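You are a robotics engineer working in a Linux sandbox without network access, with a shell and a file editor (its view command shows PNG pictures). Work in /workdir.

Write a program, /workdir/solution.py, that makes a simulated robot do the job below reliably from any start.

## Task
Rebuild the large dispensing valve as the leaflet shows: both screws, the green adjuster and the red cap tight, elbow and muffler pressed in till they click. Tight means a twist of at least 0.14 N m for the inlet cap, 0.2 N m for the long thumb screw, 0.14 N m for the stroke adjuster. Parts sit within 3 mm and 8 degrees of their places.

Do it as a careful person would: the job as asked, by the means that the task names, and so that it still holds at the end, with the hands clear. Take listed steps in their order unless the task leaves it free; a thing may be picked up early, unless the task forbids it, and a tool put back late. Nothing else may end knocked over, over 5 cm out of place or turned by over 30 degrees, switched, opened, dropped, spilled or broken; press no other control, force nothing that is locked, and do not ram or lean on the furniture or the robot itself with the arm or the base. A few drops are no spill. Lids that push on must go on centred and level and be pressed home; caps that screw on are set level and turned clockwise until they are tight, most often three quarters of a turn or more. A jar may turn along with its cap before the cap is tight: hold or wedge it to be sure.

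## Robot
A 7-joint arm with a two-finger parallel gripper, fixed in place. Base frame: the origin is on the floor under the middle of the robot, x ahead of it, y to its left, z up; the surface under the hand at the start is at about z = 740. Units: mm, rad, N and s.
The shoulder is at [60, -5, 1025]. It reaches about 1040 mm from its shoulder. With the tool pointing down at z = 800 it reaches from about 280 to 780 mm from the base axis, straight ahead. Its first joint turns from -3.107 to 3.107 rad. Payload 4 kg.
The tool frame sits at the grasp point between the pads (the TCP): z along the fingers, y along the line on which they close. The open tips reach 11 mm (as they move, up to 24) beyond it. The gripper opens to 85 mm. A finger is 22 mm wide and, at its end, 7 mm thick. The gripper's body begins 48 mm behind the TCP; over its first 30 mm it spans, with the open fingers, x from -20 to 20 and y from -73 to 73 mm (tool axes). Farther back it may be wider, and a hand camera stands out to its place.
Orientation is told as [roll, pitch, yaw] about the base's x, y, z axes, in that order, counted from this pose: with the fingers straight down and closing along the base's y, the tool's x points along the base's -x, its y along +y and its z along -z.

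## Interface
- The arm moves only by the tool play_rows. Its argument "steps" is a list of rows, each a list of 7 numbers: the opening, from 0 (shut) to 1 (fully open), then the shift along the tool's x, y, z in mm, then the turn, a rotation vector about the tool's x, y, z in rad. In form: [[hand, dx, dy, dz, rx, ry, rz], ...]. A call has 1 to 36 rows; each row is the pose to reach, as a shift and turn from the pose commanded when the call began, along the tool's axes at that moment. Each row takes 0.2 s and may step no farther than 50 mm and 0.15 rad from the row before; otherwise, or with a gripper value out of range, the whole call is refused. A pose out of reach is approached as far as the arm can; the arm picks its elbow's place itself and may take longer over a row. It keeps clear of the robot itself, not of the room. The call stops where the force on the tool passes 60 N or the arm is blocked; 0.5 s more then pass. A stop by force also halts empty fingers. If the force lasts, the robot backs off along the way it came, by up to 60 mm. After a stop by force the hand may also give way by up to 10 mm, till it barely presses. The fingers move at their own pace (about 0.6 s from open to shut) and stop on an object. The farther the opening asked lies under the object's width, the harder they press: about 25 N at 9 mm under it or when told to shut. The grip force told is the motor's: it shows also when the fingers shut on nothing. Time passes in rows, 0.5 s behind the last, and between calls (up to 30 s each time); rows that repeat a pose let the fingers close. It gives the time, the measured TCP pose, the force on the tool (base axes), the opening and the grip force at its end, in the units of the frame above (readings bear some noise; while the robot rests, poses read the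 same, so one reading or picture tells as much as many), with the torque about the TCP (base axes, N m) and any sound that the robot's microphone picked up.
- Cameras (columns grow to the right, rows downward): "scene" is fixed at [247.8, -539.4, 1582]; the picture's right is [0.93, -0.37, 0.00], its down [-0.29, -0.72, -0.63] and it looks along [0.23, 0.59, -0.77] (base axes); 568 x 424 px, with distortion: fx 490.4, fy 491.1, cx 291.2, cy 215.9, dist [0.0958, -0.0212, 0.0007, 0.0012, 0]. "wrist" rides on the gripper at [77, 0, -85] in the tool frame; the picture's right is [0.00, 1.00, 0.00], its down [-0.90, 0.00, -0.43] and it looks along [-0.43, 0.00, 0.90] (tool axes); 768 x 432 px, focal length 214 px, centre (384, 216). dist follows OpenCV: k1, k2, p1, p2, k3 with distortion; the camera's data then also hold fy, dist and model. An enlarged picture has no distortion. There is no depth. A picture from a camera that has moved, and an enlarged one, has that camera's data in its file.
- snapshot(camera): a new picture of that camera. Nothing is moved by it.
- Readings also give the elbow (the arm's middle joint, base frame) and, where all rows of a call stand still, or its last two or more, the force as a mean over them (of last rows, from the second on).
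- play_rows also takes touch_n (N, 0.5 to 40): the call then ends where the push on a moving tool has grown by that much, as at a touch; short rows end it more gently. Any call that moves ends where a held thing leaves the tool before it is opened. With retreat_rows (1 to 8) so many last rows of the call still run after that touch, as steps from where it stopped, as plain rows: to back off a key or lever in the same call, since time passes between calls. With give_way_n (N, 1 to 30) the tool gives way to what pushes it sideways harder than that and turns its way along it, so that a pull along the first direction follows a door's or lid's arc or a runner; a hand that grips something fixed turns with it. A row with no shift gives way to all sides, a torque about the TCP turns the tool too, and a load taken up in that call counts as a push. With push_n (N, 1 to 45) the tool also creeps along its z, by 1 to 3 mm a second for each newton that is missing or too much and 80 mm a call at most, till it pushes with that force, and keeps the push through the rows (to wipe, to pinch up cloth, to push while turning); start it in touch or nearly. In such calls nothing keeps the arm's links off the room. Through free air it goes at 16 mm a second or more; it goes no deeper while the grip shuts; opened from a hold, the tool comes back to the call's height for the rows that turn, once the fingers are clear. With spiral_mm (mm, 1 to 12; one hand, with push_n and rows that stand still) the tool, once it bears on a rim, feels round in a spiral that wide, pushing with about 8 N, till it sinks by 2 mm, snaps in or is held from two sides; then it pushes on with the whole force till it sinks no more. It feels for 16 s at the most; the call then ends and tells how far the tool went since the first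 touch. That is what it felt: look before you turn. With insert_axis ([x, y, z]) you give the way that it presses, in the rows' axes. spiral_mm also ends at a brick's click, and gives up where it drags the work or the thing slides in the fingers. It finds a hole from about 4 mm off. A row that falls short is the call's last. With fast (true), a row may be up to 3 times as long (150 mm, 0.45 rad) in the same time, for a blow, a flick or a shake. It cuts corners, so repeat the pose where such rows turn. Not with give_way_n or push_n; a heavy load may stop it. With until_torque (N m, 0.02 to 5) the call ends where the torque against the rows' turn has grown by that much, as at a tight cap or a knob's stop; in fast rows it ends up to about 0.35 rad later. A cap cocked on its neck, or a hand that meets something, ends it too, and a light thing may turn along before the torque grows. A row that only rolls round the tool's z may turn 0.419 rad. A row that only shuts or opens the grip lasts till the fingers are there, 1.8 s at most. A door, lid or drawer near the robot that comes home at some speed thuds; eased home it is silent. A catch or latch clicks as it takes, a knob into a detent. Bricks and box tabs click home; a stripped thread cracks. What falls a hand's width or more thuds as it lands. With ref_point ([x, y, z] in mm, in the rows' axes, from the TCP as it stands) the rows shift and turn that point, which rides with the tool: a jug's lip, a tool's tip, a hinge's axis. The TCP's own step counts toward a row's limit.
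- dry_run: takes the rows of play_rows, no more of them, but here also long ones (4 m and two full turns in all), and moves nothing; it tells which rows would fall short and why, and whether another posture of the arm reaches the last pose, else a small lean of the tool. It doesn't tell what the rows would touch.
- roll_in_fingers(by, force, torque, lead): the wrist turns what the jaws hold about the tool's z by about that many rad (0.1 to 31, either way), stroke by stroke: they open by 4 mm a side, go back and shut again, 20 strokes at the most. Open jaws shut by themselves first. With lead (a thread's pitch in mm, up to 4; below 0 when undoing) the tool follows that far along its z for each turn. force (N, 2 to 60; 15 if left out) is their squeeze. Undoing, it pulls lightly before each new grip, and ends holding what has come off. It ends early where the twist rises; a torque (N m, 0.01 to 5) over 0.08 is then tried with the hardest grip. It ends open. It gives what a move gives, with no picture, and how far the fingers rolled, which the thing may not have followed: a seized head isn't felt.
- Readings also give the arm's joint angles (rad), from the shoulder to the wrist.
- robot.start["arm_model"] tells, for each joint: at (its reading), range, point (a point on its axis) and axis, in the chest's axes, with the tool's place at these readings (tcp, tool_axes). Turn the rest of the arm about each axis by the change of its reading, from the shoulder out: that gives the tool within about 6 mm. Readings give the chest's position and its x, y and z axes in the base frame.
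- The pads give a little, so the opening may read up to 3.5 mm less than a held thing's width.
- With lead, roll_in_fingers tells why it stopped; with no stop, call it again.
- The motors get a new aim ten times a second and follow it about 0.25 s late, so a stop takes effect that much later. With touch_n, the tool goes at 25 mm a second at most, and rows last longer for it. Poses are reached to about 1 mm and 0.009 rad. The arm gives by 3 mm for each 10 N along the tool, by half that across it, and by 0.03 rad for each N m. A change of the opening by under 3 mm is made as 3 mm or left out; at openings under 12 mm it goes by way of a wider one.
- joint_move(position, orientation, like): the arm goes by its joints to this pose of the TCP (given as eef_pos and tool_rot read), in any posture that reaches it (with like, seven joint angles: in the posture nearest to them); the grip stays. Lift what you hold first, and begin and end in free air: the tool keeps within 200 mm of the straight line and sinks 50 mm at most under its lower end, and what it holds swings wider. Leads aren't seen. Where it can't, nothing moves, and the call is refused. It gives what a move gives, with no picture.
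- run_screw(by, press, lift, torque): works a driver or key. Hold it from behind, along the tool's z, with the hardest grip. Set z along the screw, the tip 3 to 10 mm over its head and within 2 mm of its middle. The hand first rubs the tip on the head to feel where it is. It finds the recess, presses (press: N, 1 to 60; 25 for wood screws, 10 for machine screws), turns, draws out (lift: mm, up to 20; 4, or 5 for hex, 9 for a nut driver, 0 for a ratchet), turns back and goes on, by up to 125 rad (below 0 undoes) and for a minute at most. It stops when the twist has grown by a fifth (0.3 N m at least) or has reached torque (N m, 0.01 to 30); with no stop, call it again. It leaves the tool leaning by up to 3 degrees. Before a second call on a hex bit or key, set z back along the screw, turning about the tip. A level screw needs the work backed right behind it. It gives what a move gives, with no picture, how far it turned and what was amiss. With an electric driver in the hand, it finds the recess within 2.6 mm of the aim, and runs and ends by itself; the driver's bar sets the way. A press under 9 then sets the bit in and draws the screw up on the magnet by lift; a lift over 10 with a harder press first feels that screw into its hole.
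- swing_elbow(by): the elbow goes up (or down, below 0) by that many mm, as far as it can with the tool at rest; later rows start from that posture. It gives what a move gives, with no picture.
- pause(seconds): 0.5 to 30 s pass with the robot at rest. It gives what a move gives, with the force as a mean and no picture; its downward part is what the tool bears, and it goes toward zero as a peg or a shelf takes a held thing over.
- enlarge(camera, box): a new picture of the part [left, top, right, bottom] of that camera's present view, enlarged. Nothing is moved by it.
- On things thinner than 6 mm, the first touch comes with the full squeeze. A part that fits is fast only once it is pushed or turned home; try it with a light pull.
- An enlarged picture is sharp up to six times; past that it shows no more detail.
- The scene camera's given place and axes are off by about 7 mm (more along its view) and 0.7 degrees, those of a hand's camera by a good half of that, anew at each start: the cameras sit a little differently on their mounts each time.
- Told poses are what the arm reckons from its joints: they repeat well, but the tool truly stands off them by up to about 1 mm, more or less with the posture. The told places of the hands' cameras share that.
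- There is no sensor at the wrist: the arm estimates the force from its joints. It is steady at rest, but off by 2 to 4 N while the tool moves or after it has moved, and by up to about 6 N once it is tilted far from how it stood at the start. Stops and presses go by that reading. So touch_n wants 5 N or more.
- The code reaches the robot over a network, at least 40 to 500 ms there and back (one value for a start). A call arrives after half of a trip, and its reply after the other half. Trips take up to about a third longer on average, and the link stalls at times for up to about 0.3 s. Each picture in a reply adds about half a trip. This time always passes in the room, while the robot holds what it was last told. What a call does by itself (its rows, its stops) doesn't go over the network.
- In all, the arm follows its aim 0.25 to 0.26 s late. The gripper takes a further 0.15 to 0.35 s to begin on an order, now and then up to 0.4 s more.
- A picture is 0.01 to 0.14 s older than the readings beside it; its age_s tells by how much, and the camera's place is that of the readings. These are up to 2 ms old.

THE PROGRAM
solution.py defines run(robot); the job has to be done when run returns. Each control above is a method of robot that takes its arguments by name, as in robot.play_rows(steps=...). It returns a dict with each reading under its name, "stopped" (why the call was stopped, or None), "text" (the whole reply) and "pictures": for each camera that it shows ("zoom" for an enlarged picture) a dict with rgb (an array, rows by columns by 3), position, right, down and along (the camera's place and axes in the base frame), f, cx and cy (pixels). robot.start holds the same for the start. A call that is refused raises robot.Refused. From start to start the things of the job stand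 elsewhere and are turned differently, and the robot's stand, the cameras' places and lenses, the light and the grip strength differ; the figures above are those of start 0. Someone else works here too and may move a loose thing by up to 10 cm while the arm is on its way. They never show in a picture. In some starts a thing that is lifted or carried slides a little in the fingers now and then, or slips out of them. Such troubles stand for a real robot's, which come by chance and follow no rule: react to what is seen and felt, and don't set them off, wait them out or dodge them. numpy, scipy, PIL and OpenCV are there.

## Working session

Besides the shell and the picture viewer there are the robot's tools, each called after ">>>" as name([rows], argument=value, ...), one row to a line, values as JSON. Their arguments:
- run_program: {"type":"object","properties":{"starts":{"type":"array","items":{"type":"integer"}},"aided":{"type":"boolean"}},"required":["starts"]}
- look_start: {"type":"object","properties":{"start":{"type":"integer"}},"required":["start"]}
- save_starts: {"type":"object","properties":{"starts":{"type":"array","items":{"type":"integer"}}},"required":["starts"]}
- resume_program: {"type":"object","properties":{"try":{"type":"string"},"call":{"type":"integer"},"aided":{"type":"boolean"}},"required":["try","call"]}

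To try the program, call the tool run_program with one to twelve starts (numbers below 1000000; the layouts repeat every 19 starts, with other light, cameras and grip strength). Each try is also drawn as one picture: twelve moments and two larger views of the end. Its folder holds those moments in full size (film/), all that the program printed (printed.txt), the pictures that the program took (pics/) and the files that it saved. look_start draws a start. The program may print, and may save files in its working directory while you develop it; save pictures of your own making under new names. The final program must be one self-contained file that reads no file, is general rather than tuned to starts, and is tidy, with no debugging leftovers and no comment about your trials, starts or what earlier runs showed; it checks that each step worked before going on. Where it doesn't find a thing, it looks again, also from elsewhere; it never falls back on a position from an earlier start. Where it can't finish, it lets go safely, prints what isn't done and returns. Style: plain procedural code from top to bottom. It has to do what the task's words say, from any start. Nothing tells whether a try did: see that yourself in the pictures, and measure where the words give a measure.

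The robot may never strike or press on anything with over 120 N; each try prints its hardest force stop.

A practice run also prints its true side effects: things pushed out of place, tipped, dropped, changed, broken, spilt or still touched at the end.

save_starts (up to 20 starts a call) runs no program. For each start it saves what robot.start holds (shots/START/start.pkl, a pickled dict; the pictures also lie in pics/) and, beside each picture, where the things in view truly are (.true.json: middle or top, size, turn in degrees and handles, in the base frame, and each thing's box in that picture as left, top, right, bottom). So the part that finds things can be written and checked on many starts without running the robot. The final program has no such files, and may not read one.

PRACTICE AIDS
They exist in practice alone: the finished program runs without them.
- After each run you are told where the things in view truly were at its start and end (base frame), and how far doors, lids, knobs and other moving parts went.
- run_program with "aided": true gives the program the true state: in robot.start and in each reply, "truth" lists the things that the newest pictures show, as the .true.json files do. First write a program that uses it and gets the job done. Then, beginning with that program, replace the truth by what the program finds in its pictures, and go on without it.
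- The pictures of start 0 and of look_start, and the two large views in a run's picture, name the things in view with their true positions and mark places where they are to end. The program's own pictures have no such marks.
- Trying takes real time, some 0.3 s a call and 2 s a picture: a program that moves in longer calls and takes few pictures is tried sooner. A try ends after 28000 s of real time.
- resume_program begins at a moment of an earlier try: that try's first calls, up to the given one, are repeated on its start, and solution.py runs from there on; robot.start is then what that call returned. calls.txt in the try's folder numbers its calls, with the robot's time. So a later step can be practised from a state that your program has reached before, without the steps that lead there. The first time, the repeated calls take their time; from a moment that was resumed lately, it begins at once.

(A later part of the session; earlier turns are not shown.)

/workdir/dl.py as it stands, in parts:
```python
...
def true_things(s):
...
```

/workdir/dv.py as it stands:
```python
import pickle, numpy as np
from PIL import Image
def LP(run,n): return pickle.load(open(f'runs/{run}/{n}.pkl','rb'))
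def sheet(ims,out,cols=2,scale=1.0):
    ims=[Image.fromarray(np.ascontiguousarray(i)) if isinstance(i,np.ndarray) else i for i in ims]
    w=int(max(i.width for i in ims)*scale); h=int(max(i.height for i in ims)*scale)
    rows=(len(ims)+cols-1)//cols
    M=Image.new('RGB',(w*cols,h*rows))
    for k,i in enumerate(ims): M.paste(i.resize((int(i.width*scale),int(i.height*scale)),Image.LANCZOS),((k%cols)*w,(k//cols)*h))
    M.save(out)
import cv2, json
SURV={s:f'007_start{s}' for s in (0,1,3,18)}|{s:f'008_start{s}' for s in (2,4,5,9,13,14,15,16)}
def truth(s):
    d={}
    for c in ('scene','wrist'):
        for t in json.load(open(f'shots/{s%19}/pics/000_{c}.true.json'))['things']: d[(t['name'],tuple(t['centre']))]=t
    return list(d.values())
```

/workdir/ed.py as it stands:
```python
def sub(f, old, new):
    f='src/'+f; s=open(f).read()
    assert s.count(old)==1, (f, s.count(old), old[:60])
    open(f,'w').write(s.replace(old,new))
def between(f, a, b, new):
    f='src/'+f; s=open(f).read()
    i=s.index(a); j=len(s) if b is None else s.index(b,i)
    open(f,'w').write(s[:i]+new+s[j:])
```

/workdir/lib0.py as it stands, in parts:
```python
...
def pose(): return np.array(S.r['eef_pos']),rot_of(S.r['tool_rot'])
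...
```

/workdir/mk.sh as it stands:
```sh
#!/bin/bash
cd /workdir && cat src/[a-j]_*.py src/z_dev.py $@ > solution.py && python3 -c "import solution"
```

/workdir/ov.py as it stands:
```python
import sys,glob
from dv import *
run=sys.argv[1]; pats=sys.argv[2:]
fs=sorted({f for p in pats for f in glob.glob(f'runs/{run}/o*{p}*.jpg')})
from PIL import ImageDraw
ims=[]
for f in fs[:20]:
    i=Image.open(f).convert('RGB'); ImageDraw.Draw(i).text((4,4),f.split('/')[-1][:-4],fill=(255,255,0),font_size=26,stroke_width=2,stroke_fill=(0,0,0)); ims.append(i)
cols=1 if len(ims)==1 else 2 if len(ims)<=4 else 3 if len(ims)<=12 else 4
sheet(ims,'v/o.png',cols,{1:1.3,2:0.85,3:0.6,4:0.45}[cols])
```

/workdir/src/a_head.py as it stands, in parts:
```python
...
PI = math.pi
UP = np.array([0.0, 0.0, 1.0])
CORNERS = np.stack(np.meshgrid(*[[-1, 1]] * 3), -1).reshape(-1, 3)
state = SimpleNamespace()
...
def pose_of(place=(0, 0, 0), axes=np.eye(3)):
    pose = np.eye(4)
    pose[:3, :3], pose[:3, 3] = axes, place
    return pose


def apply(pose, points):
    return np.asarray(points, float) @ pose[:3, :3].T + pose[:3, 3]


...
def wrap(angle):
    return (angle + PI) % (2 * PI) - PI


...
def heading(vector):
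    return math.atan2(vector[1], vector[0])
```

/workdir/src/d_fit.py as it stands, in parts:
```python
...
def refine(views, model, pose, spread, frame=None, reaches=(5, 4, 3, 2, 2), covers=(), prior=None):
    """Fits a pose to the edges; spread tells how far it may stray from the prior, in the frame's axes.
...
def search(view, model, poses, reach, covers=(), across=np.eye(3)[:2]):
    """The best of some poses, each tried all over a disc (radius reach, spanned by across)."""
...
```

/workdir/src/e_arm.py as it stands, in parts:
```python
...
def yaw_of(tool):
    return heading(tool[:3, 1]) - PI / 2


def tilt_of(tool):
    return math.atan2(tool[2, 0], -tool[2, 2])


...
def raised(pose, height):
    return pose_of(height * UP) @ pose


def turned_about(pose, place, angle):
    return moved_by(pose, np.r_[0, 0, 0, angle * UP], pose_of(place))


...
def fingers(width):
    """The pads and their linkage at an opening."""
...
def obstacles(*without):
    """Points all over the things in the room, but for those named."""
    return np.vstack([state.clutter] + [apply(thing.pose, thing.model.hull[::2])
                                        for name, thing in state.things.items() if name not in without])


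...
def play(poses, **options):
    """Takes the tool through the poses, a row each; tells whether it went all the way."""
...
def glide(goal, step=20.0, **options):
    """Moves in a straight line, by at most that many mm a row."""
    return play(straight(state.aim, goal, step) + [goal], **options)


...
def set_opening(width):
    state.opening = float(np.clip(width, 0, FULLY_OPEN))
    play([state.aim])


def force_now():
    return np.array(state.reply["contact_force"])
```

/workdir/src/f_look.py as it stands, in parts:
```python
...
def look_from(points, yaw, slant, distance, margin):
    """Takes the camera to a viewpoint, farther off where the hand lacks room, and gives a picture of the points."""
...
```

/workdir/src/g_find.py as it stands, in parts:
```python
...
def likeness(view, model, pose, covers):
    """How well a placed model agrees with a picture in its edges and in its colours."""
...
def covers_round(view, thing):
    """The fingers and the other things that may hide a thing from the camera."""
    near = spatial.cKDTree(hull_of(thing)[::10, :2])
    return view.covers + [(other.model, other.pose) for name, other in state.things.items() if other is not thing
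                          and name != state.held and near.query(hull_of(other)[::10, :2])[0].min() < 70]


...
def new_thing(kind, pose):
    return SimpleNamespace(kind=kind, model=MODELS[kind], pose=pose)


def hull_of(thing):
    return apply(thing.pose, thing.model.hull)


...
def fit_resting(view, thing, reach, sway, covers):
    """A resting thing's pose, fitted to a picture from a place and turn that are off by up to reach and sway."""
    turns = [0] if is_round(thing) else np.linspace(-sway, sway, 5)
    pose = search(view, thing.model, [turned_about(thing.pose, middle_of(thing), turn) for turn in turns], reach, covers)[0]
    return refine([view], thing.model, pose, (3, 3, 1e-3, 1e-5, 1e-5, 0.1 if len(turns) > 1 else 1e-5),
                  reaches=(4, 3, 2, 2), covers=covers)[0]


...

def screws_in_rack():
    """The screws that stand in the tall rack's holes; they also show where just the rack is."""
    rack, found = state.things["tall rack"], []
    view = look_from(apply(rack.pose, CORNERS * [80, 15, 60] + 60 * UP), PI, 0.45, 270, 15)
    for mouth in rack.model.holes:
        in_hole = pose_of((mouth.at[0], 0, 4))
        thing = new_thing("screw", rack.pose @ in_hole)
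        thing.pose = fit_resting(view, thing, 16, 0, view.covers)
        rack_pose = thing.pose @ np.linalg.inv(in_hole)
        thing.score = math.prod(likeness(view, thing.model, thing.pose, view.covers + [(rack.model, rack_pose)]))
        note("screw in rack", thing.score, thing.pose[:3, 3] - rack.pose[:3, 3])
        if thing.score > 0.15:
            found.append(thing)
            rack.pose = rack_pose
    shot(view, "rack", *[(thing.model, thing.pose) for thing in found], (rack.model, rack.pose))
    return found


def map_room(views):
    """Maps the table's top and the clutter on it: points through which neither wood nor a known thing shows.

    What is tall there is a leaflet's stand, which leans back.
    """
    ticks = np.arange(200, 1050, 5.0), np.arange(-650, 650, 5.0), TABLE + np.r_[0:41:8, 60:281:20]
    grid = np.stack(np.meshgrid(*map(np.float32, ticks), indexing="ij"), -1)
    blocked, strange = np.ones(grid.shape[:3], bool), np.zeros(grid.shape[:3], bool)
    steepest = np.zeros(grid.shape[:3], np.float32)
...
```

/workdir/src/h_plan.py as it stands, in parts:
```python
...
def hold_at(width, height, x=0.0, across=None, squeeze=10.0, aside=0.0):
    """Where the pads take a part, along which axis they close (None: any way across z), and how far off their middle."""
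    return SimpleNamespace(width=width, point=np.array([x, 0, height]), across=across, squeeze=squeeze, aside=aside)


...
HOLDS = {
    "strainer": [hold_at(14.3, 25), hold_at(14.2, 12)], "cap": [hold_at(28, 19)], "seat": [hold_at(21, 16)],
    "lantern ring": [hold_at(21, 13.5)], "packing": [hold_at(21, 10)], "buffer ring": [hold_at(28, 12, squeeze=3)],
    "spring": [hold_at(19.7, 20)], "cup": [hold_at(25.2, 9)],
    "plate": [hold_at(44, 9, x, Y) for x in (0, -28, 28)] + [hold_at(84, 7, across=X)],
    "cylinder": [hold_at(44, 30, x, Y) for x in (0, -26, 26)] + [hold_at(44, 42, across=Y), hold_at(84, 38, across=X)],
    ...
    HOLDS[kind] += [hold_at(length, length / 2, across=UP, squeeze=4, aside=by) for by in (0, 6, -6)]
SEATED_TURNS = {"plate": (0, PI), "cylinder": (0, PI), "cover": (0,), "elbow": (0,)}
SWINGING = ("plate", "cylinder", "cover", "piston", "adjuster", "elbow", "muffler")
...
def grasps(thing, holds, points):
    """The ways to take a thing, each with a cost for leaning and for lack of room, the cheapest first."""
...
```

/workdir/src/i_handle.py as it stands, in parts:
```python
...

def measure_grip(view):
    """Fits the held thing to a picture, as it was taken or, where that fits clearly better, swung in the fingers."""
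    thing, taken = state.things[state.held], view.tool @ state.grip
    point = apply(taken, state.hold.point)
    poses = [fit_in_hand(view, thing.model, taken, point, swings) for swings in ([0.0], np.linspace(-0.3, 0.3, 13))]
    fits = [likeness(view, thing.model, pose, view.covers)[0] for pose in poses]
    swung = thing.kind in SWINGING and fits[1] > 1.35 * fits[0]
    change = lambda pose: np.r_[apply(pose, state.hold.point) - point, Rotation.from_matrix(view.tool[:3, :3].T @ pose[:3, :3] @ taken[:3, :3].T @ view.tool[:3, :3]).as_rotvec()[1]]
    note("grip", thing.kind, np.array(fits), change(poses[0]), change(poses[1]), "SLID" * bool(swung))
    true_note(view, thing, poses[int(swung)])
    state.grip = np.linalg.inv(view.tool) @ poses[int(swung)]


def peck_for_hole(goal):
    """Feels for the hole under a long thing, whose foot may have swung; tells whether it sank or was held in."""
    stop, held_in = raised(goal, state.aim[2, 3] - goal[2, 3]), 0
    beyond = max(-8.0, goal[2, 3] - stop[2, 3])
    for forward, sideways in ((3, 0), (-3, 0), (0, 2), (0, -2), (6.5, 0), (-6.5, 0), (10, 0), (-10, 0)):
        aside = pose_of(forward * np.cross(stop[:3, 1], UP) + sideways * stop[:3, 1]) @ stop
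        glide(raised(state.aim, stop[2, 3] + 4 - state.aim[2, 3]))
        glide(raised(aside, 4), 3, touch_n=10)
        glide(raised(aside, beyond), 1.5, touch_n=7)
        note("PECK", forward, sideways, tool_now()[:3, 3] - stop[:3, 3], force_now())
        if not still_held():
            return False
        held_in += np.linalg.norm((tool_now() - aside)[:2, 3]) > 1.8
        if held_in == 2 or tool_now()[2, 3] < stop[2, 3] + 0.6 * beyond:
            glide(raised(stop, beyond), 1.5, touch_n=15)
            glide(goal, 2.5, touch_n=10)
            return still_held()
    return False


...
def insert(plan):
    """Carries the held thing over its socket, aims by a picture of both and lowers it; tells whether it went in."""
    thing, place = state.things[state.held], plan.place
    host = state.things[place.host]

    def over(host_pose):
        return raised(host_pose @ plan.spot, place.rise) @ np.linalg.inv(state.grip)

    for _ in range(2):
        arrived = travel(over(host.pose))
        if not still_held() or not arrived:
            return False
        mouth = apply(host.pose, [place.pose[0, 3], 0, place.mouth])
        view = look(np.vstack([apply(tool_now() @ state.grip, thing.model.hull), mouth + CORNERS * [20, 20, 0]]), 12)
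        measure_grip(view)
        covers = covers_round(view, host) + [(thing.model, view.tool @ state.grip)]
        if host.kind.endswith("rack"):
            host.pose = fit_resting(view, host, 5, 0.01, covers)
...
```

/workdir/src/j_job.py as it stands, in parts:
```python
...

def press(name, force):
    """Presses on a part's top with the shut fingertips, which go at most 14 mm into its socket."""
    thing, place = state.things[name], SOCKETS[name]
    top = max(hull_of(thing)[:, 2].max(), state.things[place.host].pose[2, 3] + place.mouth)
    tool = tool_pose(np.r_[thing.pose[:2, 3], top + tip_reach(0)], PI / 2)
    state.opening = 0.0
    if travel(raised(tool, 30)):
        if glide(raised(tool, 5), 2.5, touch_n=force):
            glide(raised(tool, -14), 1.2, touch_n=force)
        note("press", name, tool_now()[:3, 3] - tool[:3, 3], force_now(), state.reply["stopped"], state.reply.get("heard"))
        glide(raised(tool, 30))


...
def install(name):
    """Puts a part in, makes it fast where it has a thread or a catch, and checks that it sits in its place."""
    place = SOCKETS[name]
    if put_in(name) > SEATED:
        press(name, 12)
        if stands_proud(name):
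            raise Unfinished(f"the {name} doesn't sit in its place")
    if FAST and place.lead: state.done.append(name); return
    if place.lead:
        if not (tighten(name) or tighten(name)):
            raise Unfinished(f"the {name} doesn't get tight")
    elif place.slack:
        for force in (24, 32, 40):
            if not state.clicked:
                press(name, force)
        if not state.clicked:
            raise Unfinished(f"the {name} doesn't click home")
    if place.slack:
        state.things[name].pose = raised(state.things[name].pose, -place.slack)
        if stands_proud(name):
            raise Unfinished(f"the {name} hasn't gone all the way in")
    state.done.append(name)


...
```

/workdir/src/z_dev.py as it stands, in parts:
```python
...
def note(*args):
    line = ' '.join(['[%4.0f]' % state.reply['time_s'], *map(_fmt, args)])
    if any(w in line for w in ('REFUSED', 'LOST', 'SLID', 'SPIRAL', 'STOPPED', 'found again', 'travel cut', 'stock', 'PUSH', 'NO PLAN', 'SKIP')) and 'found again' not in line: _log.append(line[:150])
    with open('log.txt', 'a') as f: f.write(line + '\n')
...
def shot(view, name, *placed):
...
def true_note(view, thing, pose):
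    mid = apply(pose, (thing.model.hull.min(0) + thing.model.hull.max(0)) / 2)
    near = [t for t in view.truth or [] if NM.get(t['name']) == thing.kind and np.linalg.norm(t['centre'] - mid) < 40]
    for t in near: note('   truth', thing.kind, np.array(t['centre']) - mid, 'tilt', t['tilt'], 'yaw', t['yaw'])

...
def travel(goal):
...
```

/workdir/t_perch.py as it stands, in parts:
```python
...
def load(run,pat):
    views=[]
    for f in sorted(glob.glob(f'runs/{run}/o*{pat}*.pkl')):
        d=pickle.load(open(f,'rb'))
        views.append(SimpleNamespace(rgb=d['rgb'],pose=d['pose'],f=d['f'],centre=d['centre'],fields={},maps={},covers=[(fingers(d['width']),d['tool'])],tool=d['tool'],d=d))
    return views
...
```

```bash
cd /workdir && cat > t_rack.py <<'E'
from dl import *
import re
rng=np.random.default_rng(0)
def new_way(view,rack):
    rack.pose=fit_resting(view,rack,16,0.04,view.covers)
    covers=view.covers+[(rack.model,rack.pose)]; out=[]
    for mouth in rack.model.holes:
        thing=new_thing('screw',rack.pose@pose_of((mouth.at[0],0,4)))
        thing.pose=fit_resting(view,thing,4,0,covers)
        thing.score=math.prod(likeness(view,thing.model,thing.pose,covers)); out.append(thing)
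    return out
for f in sorted(glob.glob('runs/0[23]*/o*_rack.pkl')):
    d=pickle.load(open(f,'rb')); s=int(re.search(r'start(\d+)',f)[1])
    if d.get('wood') is None: continue
    T=true_things(s).get('screw',[])
    if len(T)<2: print(f,'no truth'); continue
    c=np.mean([t['centre'] for t in T],axis=0)
    v=SimpleNamespace(rgb=d['rgb'],pose=d['pose'],f=d['f'],centre=d['centre'],fields={},maps={},covers=[(fingers(d['width']),d['tool'])],tool=d['tool'])
    state.wood=d['wood']
    p=d['things']['tall rack'][1].copy(); p[:2,3]=c[:2]+rng.uniform(-9,9,2)
    rack=new_thing('tall rack',turned_about(p,p[:3,3],rng.uniform(-.03,.03)))
    out=new_way(v,rack)
    print(f[5:-9],'L%d'%(s%19),'rack err',np.round(rack.pose[:2,3]-c[:2],1),[ (round(t.score,2), round(min(np.linalg.norm(t.pose[:2,3]-x['centre'][:2]) for x in T),1)) for t in out],flush=True)
E
time python3 t_rack.py 2>&1 | sed 's/np.float64//g'
```

```text
022_start22/o007 L3 rack err [0.3 1. ] [(0.31, (1.5)), (0.0, (61.1)), (0.33, (0.6))]
022_start24/o007 L5 rack err [-0.4  0.9] [(0.31, (1.5)), (0.0, (62.0)), (0.3, (1.3))]
022_start24/o048 L5 rack err [-0.3 -0.2] [(0.01, (3.0)), (0.0, (61.9)), (0.29, (1.6))]
022_start24/o049 L5 rack err [-0.8 -0.3] [(0.01, (3.0)), (0.0, (61.9)), (0.3, (1.1))]
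022_start29/o007 L10 rack err [-0.2  0.2] [(0.35, (2.2)), (0.01, (61.8)), (0.34, (0.7))]
022_start32/o007 L13 rack err [0.3 1.1] [(0.34, (0.6)), (0.06, (60.1)), (0.38, (2.6))]
022_start33/o007 L14 rack err [0.3 0.1] [(0.34, (1.3)), (0.05, (62.0)), (0.36, (0.5))]
022_start38/o007 L0 rack err [ 0.1 -1. ] [(0.32, (0.1)), (0.01, (61.5)), (0.35, (1.9))]
023_start39/o007 L1 rack err [0.1 0.1] [(0.36, (1.2)), (0.0, (61.9)), (0.36, (0.6))]
023_start40/o007 L2 rack err [0.3 0.3] [(0.33, (0.8)), (0.02, (61.7)), (0.33, (0.7))]
023_start41/o007 L3 rack err [0.4 0.4] [(0.32, (0.8)), (0.01, (61.6)), (0.3, (0.7))]
023_start42/o007 L4 rack err [ 0.5 -0.3] [(0.33, (0.8)), (0.06, (61.8)), (0.38, (0.3))]
023_start43/o007 L5 rack err [ 0.1 -0.8] [(0.32, (0.5)), (0.0, (61.2)), (0.31, (2.1))]
023_start44/o007 L6 rack err [-0.   0.2] [(0.35, (0.7)), (0.03, (61.8)), (0.33, (0.2))]
023_start45/o007 L7 rack err [0.2 0.4] [(0.32, (0.4)), (0.01, (61.8)), (0.33, (0.7))]
024_start34/o007 L15 rack err [ 0.1 -1. ] [(0.3, (2.1)), (0.04, (61.4)), (0.36, (1.1))]
024_start37/o007 L18 rack err [ 0.1 -0.4] [(0.47, (0.3)), (0.01, (61.9)), (0.32, (0.5))]
024_start42/o007 L4 rack err [ 0.7 -0.6] [(0.34, (0.4)), (0.06, (61.4)), (0.33, (1.1))]
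024_start46/o007 L8 rack err [-0.3 -0.2] [(0.34, (0.9)), (0.01, (61.8)), (0.32, (1.1))]
024_start47/o007 L9 rack err [0.7 0.5] [(0.45, (0.5)), (0.01, (61.4)), (0.32, (0.6))]
024_start48/o007 L10 rack err [-0.1  0.4] [(0.34, (0.4)), (0.02, (61.6)), (0.34, (1.0))]
024_start49/o007 L11 rack err [0.7 0.9] [(0.35, (0.4)), (0.0, (61.0)), (0.34, (1.4))]
025_start50/o007 L12 rack err [0.7 0.8] [(0.31, (1.5)), (0.05, (60.8)), (0.33, (1.0))]
025_start51/o007 L13 rack err [-0.1  0.1] [(0.38, (0.2)), (0.06, (61.8)), (0.36, (0.8))]
025_start52/o007 L14 rack err [0.4 0.5] [(0.36, (1.0)), (0.03, (61.2)), (0.32, (0.7))]
025_start54/o007 L16 rack err [-0.5 -1.3] [(0.33, (0.8)), (0.0, (62.0)), (0.36, (2.5))]
025_start55/o007 L17 rack err [-0.5 -0.2] [(0.33, (1.3)), (0.0, (61.8)), (0.32, (0.5))]
025_start57/o007 L0 rack err [ 1.1 -0. ] [(0.34, (0.9)), (0.0, (62.0)), (0.31, (1.2))]
026_start58/o007 L1 rack err [-0.  -0.1] [(0.31, (1.1)), (0.0, (61.8)), (0.29, (0.2))]
026_start58/o041 L1 rack err [-0.3 -0.1] [(0.31, (1.4)), (0.0, (61.9)), (0.27, (0.1))]
026_start60/o007 L3 rack err [ 0.3 -0.6] [(0.37, (0.9)), (0.01, (62.0)), (0.34, (0.4))]
026_start60/o008 L3 rack err [ 0.4 -0.7] [(0.36, (1.1)), (0.0, (61.9)), (0.36, (0.6))]
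026_start60/o037 L3 rack err [ 0.4 -0.1] [(0.35, (0.9)), (0.0, (62.0)), (0.34, (0.4))]
026_start60/o042 L3 rack err [ 0.5 -0.1] [(0.35, (0.8)), (0.0, (62.0)), (0.33, (0.4))]
026_start60/o047 L3 rack err [ 0.3 -1. ] [(0.35, (1.2)), (0.0, (62.0)), (0.32, (0.5))]
026_start66/o007 L9 rack err [0.8 0.6] [(0.49, (0.5)), (0.0, (61.3)), (0.35, (0.8))]
026_start66/o060 L9 rack err [0.8 0.7] [(0.55, (1.8)), (0.01, (60.3)), (0.34, (0.9))]
026_start71/o007 L14 rack err [0.4 0.3] [(0.32, (0.5)), (0.05, (61.3)), (0.34, (0.6))]
026_start72/o007 L15 rack err [-0.1 -0.4] [(0.34, (1.0)), (0.07, (61.7)), (0.37, (0.4))]
026_start73/o007 L16 rack err [-0.1 -0.1] [(0.32, (1.0)), (0.02, (61.2)), (0.34, (0.5))]
026_start75/o007 L18 rack err [0.1 0.4] [(0.51, (0.4)), (0.01, (60.2)), (0.35, (0.2))]
027_start76/o007 L0 rack err [ 0.3 -0.1] [(0.33, (0.5)), (0.01, (61.9)), (0.35, (0.8))]
027_start78/o007 L2 rack err [-0.   0.8] [(0.32, (0.3)), (0.01, (61.6)), (0.35, (1.3))]
027_start80/o007 L4 rack err [ 0.3 -0.5] [(0.35, (0.2)), (0.07, (61.7)), (0.34, (0.5))]
027_start81/o007 L5 rack err [0.3 0.4] [(0.31, (0.8)), (0.0, (61.6)), (0.32, (0.5))]
027_start82/o007 L6 rack err [ 0.5 -0.4] [(0.35, (0.1)), (0.02, (61.6)), (0.33, (1.1))]
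027_start83/o007 L7 rack err [-0.2 -0.3] [(0.37, (0.8)), (0.01, (61.7)), (0.34, (1.7))]
027_start84/o007 L8 rack err [0.1 0. ] [(0.32, (0.8)), (0.0, (61.9)), (0.32, (0.8))]
028_start77/o007 L1 rack err [0.2 0.3] [(0.35, (0.4)), (0.01, (61.6)), (0.34, (0.7))]
028_start77/o044 L1 rack err [0.4 0.5] [(0.34, (0.4)), (0.01, (61.6)), (0.32, (0.5))]
028_start77/o045 L1 rack err [ 0.5 -0.4] [(0.35, (0.5)), (0.01, (61.5)), (0.3, (0.5))]
028_start85/o007 L9 rack err [0.7 1.5] [(0.36, (1.7)), (0.02, (56.7)), (0.47, (0.8))]
028_start86/o007 L10 rack err [-0.1 -0. ] [(0.35, (0.5)), (0.02, (61.9)), (0.33, (0.5))]
028_start86/o074 L10 rack err [ 0.4 -0.3] [(0.01, (1.4)), (0.0, (61.7)), (0.01, (3.9))]
028_start86/o075 L10 rack err [ 0.3 -0. ] [(0.01, (1.8)), (0.0, (62.0)), (0.01, (3.5))]
028_start87/o007 L11 rack err [-0.   0.5] [(0.34, (1.1)), (0.01, (61.7)), (0.33, (0.7))]
028_start89/o007 L13 rack err [-0.1  0.4] [(0.34, (1.1)), (0.03, (61.7)), (0.39, (0.6))]
028_start91/o007 L15 rack err [-0.5  1.6] [(0.3, (1.0)), (0.06, (60.4)), (0.36, (1.8))]
028_start91/o043 L15 rack err [-0.2  1.3] [(0.33, (0.8)), (0.05, (60.7)), (0.37, (1.4))]
028_start91/o044 L15 rack err [-0.2  0.9] [(0.32, (0.9)), (0.06, (60.6)), (0.36, (2.1))]
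028_start91/o081 L15 rack err [-0.2  1.1] [(0.04, (4.6)), (0.07, (60.5)), (0.05, (1.5))]
028_start91/o082 L15 rack err [-0.2  1.1] [(0.05, (4.8)), (0.06, (60.6)), (0.04, (2.1))]
028_start93/o007 L17 rack err [0.1 0.7] [(0.37, (0.8)), (0.0, (61.3)), (0.35, (1.3))]
029_start107/o007 L12 rack err [-0.  -0.1] [(0.33, (0.1)), (0.07, (61.6)), (0.37, (0.5))]
029_start107/o074 L12 rack err [-0.3 -0.3] [(0.31, (1.0)), (0.06, (61.8)), (0.37, (0.7))]
029_start96/o007 L1 rack err [0.8 0.3] [(0.35, (0.5)), (0.01, (61.7)), (0.33, (0.7))]
029_start96/o040 L1 rack err [0.9 0.2] [(0.35, (0.4)), (0.01, (61.8)), (0.34, (0.8))]
029_start96/o045 L1 rack err [1.1 0.1] [(0.35, (0.4)), (0.0, (61.9)), (0.33, (0.8))]
029_start96/o050 L1 rack err [0.6 0.2] [(0.35, (0.5)), (0.0, (61.7)), (0.33, (0.7))]
029_start96/o055 L1 rack err [ 0.7 -0.4] [(0.35, (0.6)), (0.0, (61.9)), (0.33, (0.9))]
029_start96/o071 L1 rack err [0.9 0.2] [(0.35, (0.6)), (0.01, (61.9)), (0.32, (0.6))]
029_start96/o086 L1 rack err [1.  0.3] [(0.35, (0.2)), (0.01, (61.8)), (0.33, (1.0))]
030_start119/o007 L5 rack err [0.6 0.7] [(0.3, (0.2)), (0.0, (61.4)), (0.31, (0.9))]
030_start119/o032 L5 rack err [0.7 0.3] [(0.3, (0.4)), (0.0, (61.4)), (0.29, (1.1))]
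030_start119/o088 L5 rack err [1.2 0.8] [(0.35, (0.9)), (0.0, (61.3)), (0.3, (1.7))]
030_start126/o007 L12 rack err [-0.3 -1.1] [(0.34, (1.0)), (0.06, (61.8)), (0.31, (2.6))]
032_start136/o007 L3 rack err [ 0.5 -0.6] [(0.35, (0.5)), (0.01, (61.5)), (0.35, (0.9))]
032_start136/o070 L3 rack err [ 0.5 -0.4] [(0.02, (4.2)), (0.0, (61.6)), (0.01, (1.4))]
032_start147/o007 L14 rack err [-0.2  0.3] [(0.35, (0.3)), (0.06, (61.0)), (0.35, (1.0))]
032_start148/o007 L15 rack err [-0.   0.3] [(0.3, (0.5)), (0.06, (61.7)), (0.32, (0.4))]
032_start149/o007 L16 rack err [ 0.6 -0.1] [(0.34, (0.9)), (0.02, (58.9)), (0.31, (0.4))]
032_start151/o007 L18 rack err [ 0.1 -0.5] [(0.48, (0.7)), (0.01, (59.2)), (0.32, (0.5))]
032_start151/o069 L18 rack err [ 0. -0.] [(0.03, (3.8)), (0.0, (61.5)), (0.23, (2.5))]
032_start151/o071 L18 rack err [-0.1 -0.2] [(0.01, (3.7)), (0.0, (58.4)), (0.23, (2.5))]
032_start153/o007 L1 rack err [ 0.  -0.4] [(0.33, (1.0)), (0.0, (62.0)), (0.3, (0.2))]
032_start164/o007 L12 rack err [ 0.4 -0.1] [(0.34, (0.6)), (0.05, (61.5)), (0.3, (0.5))]
real	0m58.279s
user	0m57.346s
sys	0m1.324s
```

```bash
cd /workdir && cat > t_rs.py <<'E'
import glob,re,collections
good=collections.defaultdict(list); bad=collections.defaultdict(list)
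for f in sorted(glob.glob('runs/02[6-9]*/log.txt')+glob.glob('runs/03*/log.txt')):
    L=open(f).read().split('\n')
    for i,l in enumerate(L):
        m=re.search(r'\] refit (.+?) \[(.*?)\] moved .* up (\S+)',l)
        if not m: continue
        nxt=[x for x in L[i+1:i+4] if 'truth' not in x]
        sc=max(map(float,m[2].split(',')))
        if nxt and ' closed ' in nxt[0]:
            w=float(re.search(r'closed \D+ (-?[\d.]+)',nxt[0].replace(' -',' ~').replace('~','-'))[1]) if False else float(nxt[0].split(' off')[0].split()[-1])
            (good if -4<w<3 else bad)[m[1]].append((sc,f.split('/')[1],m[3],w))
        elif nxt and 'found again' in nxt[0]:
            # follow to the next outcome
            rest=[x for x in L[i+2:i+8] if 'truth' not in x]
            out=[x for x in rest if ' closed ' in x or 'NO PLAN' in x or 'on table' in x][:1]
            if out and ' closed ' in out[0]:
                w=float(out[0].split(' off')[0].split()[-1]); (good if -4<w<3 else bad)[m[1]].append((sc,f.split('/')[1],m[3],'F',w))
            elif out: bad[m[1]].append((sc,f.split('/')[1],m[3],'F',out[0][7:20]))
for k in good:
    g=sorted(good[k]); print(k,len(g),'lowest good',[(x[0],x[1][:3]+'_'+x[1][9:],x[2]) for x in g[:4]])
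    for x in sorted(bad[k]): print('      bad',x)
E
python3 t_rs.py
```

```text
strainer 12 lowest good [(0.41, '032_148', '0.00'), (0.45, '032_148', '0.00'), (0.49, '032_148', '1.00'), (0.51, '032_153', '1.00')]
cap 7 lowest good [(0.54, '032_149', '1.00'), (0.57, '032_148', '1.00'), (0.63, '032_153', '1.00'), (0.68, '032_151', '1.00')]
seat 8 lowest good [(0.51, '032_153', '1.00'), (0.52, '032_149', '1.00'), (0.55, '032_136', '1.00'), (0.57, '032_148', '1.00')]
lantern ring 11 lowest good [(0.47, '032_151', '1.00'), (0.53, '032_148', '1.00'), (0.55, '032_164', '-0.00'), (0.57, '032_136', '1.00')]
      bad (0.52, '032_start164', '-0.00', 'F', 'NO PLAN lante')
packing 13 lowest good [(0.41, '032_148', '-0.00'), (0.54, '032_149', '1.00'), (0.55, '032_149', '1.00'), (0.58, '032_148', '-0.00')]
plate 10 lowest good [(0.54, '032_148', '1.00'), (0.66, '032_151', '1.00'), (0.66, '032_164', '1.00'), (0.67, '032_153', '1.00')]
      bad (0.71, '032_start164', '1.00', 'F', 'NO PLAN plate')
cylinder 9 lowest good [(0.54, '032_148', '1.00'), (0.54, '032_151', '1.00'), (0.57, '032_136', '1.00'), (0.57, '032_148', '1.00')]
buffer ring 8 lowest good [(0.57, '032_149', '1.00'), (0.6, '032_153', '1.00'), (0.63, '032_148', '1.00'), (0.66, '032_151', '1.00')]
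piston 17 lowest good [(0.24, '032_136', '-0.00'), (0.33, '032_149', '-0.00'), (0.35, '032_136', '-0.00'), (0.35, '032_153', '0.00')]
spring 8 lowest good [(0.54, '032_153', '1.00'), (0.58, '032_149', '1.00'), (0.58, '032_151', '1.00'), (0.62, '032_136', '1.00')]
cup 8 lowest good [(0.61, '032_164', '1.00'), (0.62, '032_149', '1.00'), (0.63, '032_151', '1.00'), (0.65, '032_136', '1.00')]
cover 7 lowest good [(0.65, '032_153', '1.00'), (0.66, '032_151', '1.00'), (0.68, '032_147', '1.00'), (0.69, '032_148', '1.00')]
screw 15 lowest good [(0.31, '032_164', '1.00'), (0.33, '032_149', '1.00'), (0.34, '032_148', '1.00'), (0.34, '032_148', '1.00')]
      bad (0.177, '032_start151', '0.09', 'F', 'NO PLAN secon')
      bad (0.18, '032_start151', '0.09', 'F', 'NO PLAN secon')
      bad (0.2, '032_start151', '0.09', 'F', 'NO PLAN secon')
      bad (0.26, '032_start151', '0.09', 'F', 'NO PLAN secon')
      bad (0.26, '032_start151', '0.09', 'F', 'NO PLAN secon')
adjuster 17 lowest good [(0.179, '032_136', '-0.10'), (0.34, '032_151', '0.24'), (0.36, '032_164', '0.24'), (0.37, '032_136', '0.24')]
      bad (0.173, '032_start136', '0.24', -11.0)
      bad (0.196, '032_start136', '0.24', 'F', 'on table adju')
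      bad (0.2, '032_start136', '0.24', 'F', -11.0)
elbow 13 lowest good [(0.32, '032_148', '0.00'), (0.41, '032_149', '-0.00'), (0.42, '032_164', '0.00'), (0.43, '032_136', '-0.00')]
muffler 14 lowest good [(0.46, '032_136', '-0.00'), (0.48, '032_149', '-0.00'), (0.48, '032_164', '-0.00'), (0.49, '032_151', '-0.00')]
```

```bash
cd /workdir && python3 ov.py 032_start136 071_refit 072_refit 075_refit 076_refit 079_refit 080_refit 073_look 077_look 063_look; grep -h "refit" runs/030*/log.txt runs/029*/log.txt | awk '{print}' | cut -c1-110 | grep -i "screw\|piston" | head -50
```

```text
[ 760] refit piston [0.42] moved [-3.92, -0.07, 0.0]
[1327] refit piston [0.33] moved [-0.31, 0.47, 0.0]
[1468] refit piston [0.43] moved [0.13, -0.63, 0.0]
[1491] refit piston [0.5] moved [0.44, 0.02, -0.0]
[1497] refit piston [0.51] moved [0.34, 0.56, 0.0]
[1736] refit screw [0.35] moved [-0.8, 0.03, -0.0]
[1769] refit screw [0.153] moved [4.45, 9.11, 0.0]
[1788] refit screw [0.27] moved [-3.11, -9.37, -0.0]
[1818] refit screw [0.28] moved [-0.15, 1.69, -0.0]
[1850] refit screw [0.29] moved [-0.095, 0.014, -0.0]
[1881] refit screw [0.29] moved [-0.07, -1.65, -0.0]
[1912] refit screw [0.29] moved [0.071, -0.023, -0.0]
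[1943] refit screw [0.27] moved [-0.64, -9.1, 0.0]
[1974] refit screw [0.29] moved [0.5, 10.68, 0.0]
[2005] refit screw [0.28] moved [-0.065, -0.054, 0.0]
[2036] refit screw [0.28] moved [-0.015, -0.029, 0.0]
[2067] refit screw [0.26] moved [-0.04, -8.17, 0.0]
[2092] refit screw [0.26] moved [-0.02, 1.75, 0.0]
[2123] refit screw [0.26] moved [-0.07, 1.82, 0.0]
[2154] refit screw [0.27] moved [0.5, 8.38, 0.0]
[2185] refit screw [0.28] moved [-0.64, -10.15, 0.0]
[2216] refit screw [0.27] moved [0.44, 7.35, 0.0]
[2247] refit screw [0.29] moved [-0.5, -11.95, 0.0]
[2305] refit screw [0.43] moved [-1.07, -0.04, 0.0]
[2324] refit screw [0.42] moved [-0.34, -0.45, -0.0]
[2351] refit screw [0.38] moved [-0.52, -0.76, 0.0]
[2357] refit screw [0.49] moved [0.88, 1.07, 0.0]
```

View /workdir/v/o.png

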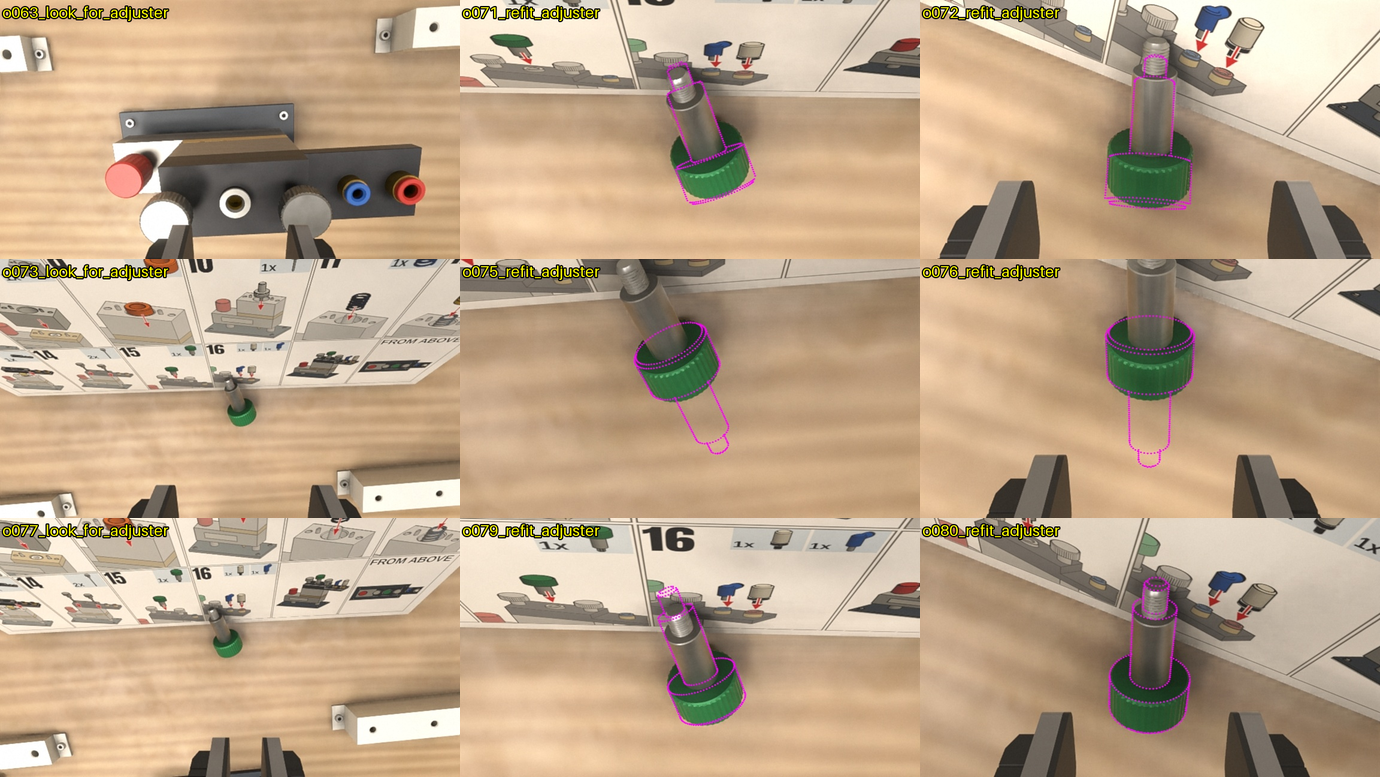

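```bash
cd /workdir && rm -rf src_bak7 && cp -r src src_bak7 && cat ed.py && grep -h "lowered elbow" runs/0*/log.txt | grep -c snap; grep -h "lowered elbow" runs/0*/log.txt | wc -l; grep -h "lowered elbow" runs/0*/log.txt | grep snap | head; ls runs/032_start136/ck*; awk '$0 ~ /18[2-9][0-9]\./' runs/032_start136/calls.txt | cut -c1-120 | head -60
```

```text
def sub(f, old, new):
    f='src/'+f; s=open(f).read()
    assert s.count(old)==1, (f, s.count(old), old[:60])
    open(f,'w').write(s.replace(old,new))
def between(f, a, b, new):
    f='src/'+f; s=open(f).read()
    i=s.index(a); j=len(s) if b is None else s.index(b,i)
    open(f,'w').write(s[:i]+new+s[j:])
0
34
runs/032_start136/ck_00121.pkl
runs/032_start136/ck_00170.pkl
runs/032_start136/ck_00317.pkl
runs/032_start136/ck_00342.pkl
runs/032_start136/ck_00371.pkl
runs/032_start136/ck_00400.pkl
runs/032_start136/ck_00432.pkl
runs/032_start136/ck_00461.pkl
runs/032_start136/ck_00504.pkl
runs/032_start136/ck_00622.pkl
runs/032_start136/ck_00653.pkl
runs/032_start136/ck_00683.pkl
runs/032_start136/ck_00716.pkl
runs/032_start136/ck_00957.pkl
runs/032_start136/ck_01198.pkl
runs/032_start136/ck_01826.pkl
runs/032_start136/ck_01878.pkl
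591 1821.5 s roll_in_fingers
592 1822.8 s play_rows
593 1825.7 s play_rows
594 1825.9 s enlarge
595 1831.8 s play_rows
596 1834.4 s play_rows
597 1834.6 s enlarge
598 1836.3 s play_rows
599 1838.2 s play_rows
600 1839.5 s play_rows
601 1840.8 s play_rows
602 1846.0 s play_rows
603 1846.9 s play_rows
604 1847.1 s enlarge
605 1849.4 s play_rows
606 1850.7 s play_rows
607 1853.0 s play_rows
608 1854.7 s play_rows
609 1856.2 s play_rows
610 1861.1 s play_rows
611 1864.0 s play_rows
612 1864.2 s enlarge
613 1867.1 s play_rows
614 1870.2 s play_rows
615 1874.3 s play_rows
616 1875.8 s play_rows
617 1878.3 s play_rows
618 1878.5 s enlarge
619 1887.5 s play_rows
620 1889.1 s play_rows
621 1889.3 s enlarge
622 1891.0 s play_rows
623 1892.9 s play_rows
624 1894.2 s play_rows
625 1895.5 s play_rows
626 1897.4 s play_rows
627 1899.9 s play_rows
```

```bash
cd /workdir && cat > e1.py <<'E'
from ed import *
between('g_find.py','def screws_in_rack():','def map_room(views):','''def screws_in_rack():
    """Fits the tall rack to a close picture, and gives the screws that stand in its holes."""
    rack = state.things["tall rack"]
    view = look_from(apply(rack.pose, CORNERS * [80, 15, 60] + 60 * UP), PI, 0.45, 270, 15)
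    rack.pose = fit_resting(view, rack, 16, 0.04, view.covers)
    covers = view.covers + [(rack.model, rack.pose)]
    screws = [new_thing("screw", rack.pose @ pose_of((mouth.at[0], 0, 4))) for mouth in rack.model.holes]
    for thing in screws:
        thing.pose = fit_resting(view, thing, 4, 0, covers)
        thing.score = math.prod(likeness(view, thing.model, thing.pose, covers))
        note("screw in rack", thing.score, thing.pose[:3, 3] - rack.pose[:3, 3])
    shot(view, "rack", *[(thing.model, thing.pose) for thing in screws], (rack.model, rack.pose))
    return [thing for thing in screws if thing.score > 0.14]


''')
sub('i_handle.py','''def measure_grip(view):
    """Fits the held thing to a picture, as it was taken or, where that fits clearly better, swung in the fingers."""''','''def measure_grip(view, margin):
    """Fits the held thing to a picture, as it was taken or, where that fits better by a margin, swung in the fingers."""''')
sub('i_handle.py','fits[1] > 1.35 * fits[0]','fits[1] > margin * fits[0]')
sub('i_handle.py','''    for _ in range(2):
        arrived = travel(over(host.pose))''','''    for margin in (1.35, 1.1):
        arrived = travel(over(host.pose))''')
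sub('i_handle.py','measure_grip(view)\n','measure_grip(view, margin)\n')
sub('i_handle.py','def peck_for_hole(goal):','def peck_for_hole(goal, slack):')
sub('i_handle.py','beyond = max(-8.0, goal[2, 3] - stop[2, 3])','beyond = max(-8.0, goal[2, 3] + slack - stop[2, 3])')
sub('i_handle.py','stop[2, 3] + 0.6 * beyond:','stop[2, 3] + 0.5 * beyond:')
sub('i_handle.py','peck_for_hole(goal)\n','peck_for_hole(goal, slack)\n')
sub('h_plan.py','SEATED_TURNS = {','ELBOW_BRANCH = hold_at(11, 30.3, 18.5, Y)\nSEATED_TURNS = {')
sub('j_job.py','def press(name, force):','''def turn_in_place(thing):
    """The angle by which a part in the valve is seen to be turned from its expected pose."""
    view = look_from(hull_of(thing), PI / 2, 0.1, 180, 15)
    covers = covers_round(view, thing)
    poses = [turned_about(thing.pose, thing.pose[:3, 3], turn) for turn in np.arange(-PI, PI, 0.1)]
    pose = search(view, thing.model, poses, 2, covers)[0]
    pose = refine([view], thing.model, pose, (1, 1, 0.5, 1e-4, 1e-4, 0.1), covers=covers)[0]
    shot(view, "turn elbow", (thing.model, pose))
    note("turn", wrap(heading(pose[:3, 0]) - heading(thing.pose[:3, 0])), pose[:3, 3] - thing.pose[:3, 3])
    true_note(view, thing, pose)
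    return wrap(heading(pose[:3, 0]) - heading(thing.pose[:3, 0]))


def point_elbow():
    """Turns the loose elbow in its socket till it points as the leaflet shows; tells whether it does."""
    thing = state.things["elbow"]
    axis, turn = thing.pose[:3, 3], turn_in_place(thing)
    for _ in range(5):
        seen = new_thing("elbow", turned_about(thing.pose, axis, turn))
        options = grasps(seen, [ELBOW_BRANCH, HOLDS["elbow"][0]], obstacles("elbow")) if abs(turn) > 0.06 else []
        if not options:
            break
        grasp = options[0]
        note("TURNING", turn, grasp.hold.width, grasp.opening, yaw_of(grasp.tool), tilt_of(grasp.tool))
        state.opening = grasp.opening
        if travel(raised(grasp.tool, 35)) and glide(grasp.tool, 5, touch_n=12):
            set_opening(grasp.hold.width - 4)
            angles = np.linspace(0, np.clip(-turn, -1, 1), 12)
            play([turned_about(grasp.tool, axis, angle) for angle in angles], touch_n=15)
            note("turned", state.reply["stopped"], state.reply["gripper_width"], force_now())
            set_opening(grasp.hold.width + 8)
        glide(raised(state.aim, 35))
        turn = turn_in_place(thing)
    return abs(turn) < 0.12


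def press(name, force):''')
sub('j_job.py','''    elif place.slack:
        for force in (24, 32, 40):''','''    elif place.slack:
        if name == "elbow" and not point_elbow():
            print("Not done: the elbow doesn't point as the leaflet shows.")
        for force in (24, 32, 40):''')
sub('z_dev.py',"'NO PLAN', 'SKIP')","'NO PLAN', 'SKIP', 'TURNING')")
E
PYTHONPATH=. python3 e1.py && cat > z_elbow.py <<'E'

FAST = True
_install2 = install
def install(name):
    if name not in ('plate', 'cylinder', 'cover', 'second screw', 'elbow', 'muffler'): return
    if name == 'elbow':
        k = int(abs(state.things['valve'].pose[1, 3]) + state.things['valve'].pose[0, 3]) 
        _plan = plan_insertion
        twist = TWISTS[int(open('/dev/null').read() or 0) if False else int(round(state.robot.start['pictures']['scene']['f'] * 1000)) % len(TWISTS)]
        note('TURNING twist', twist)
        SEATED_TURNS['elbow'] = (twist,)
    _install2(name)
TWISTS = [0.13, -0.3, 0.7, -1.4, -0.15, 2.9]
def move_aside(name, _m=move_aside):
    return _m(name) if name in ('plate', 'cylinder', 'cover', 'second screw', 'elbow', 'muffler') else True
E
./mk.sh z_elbow.py
```

```text
(no output)
```

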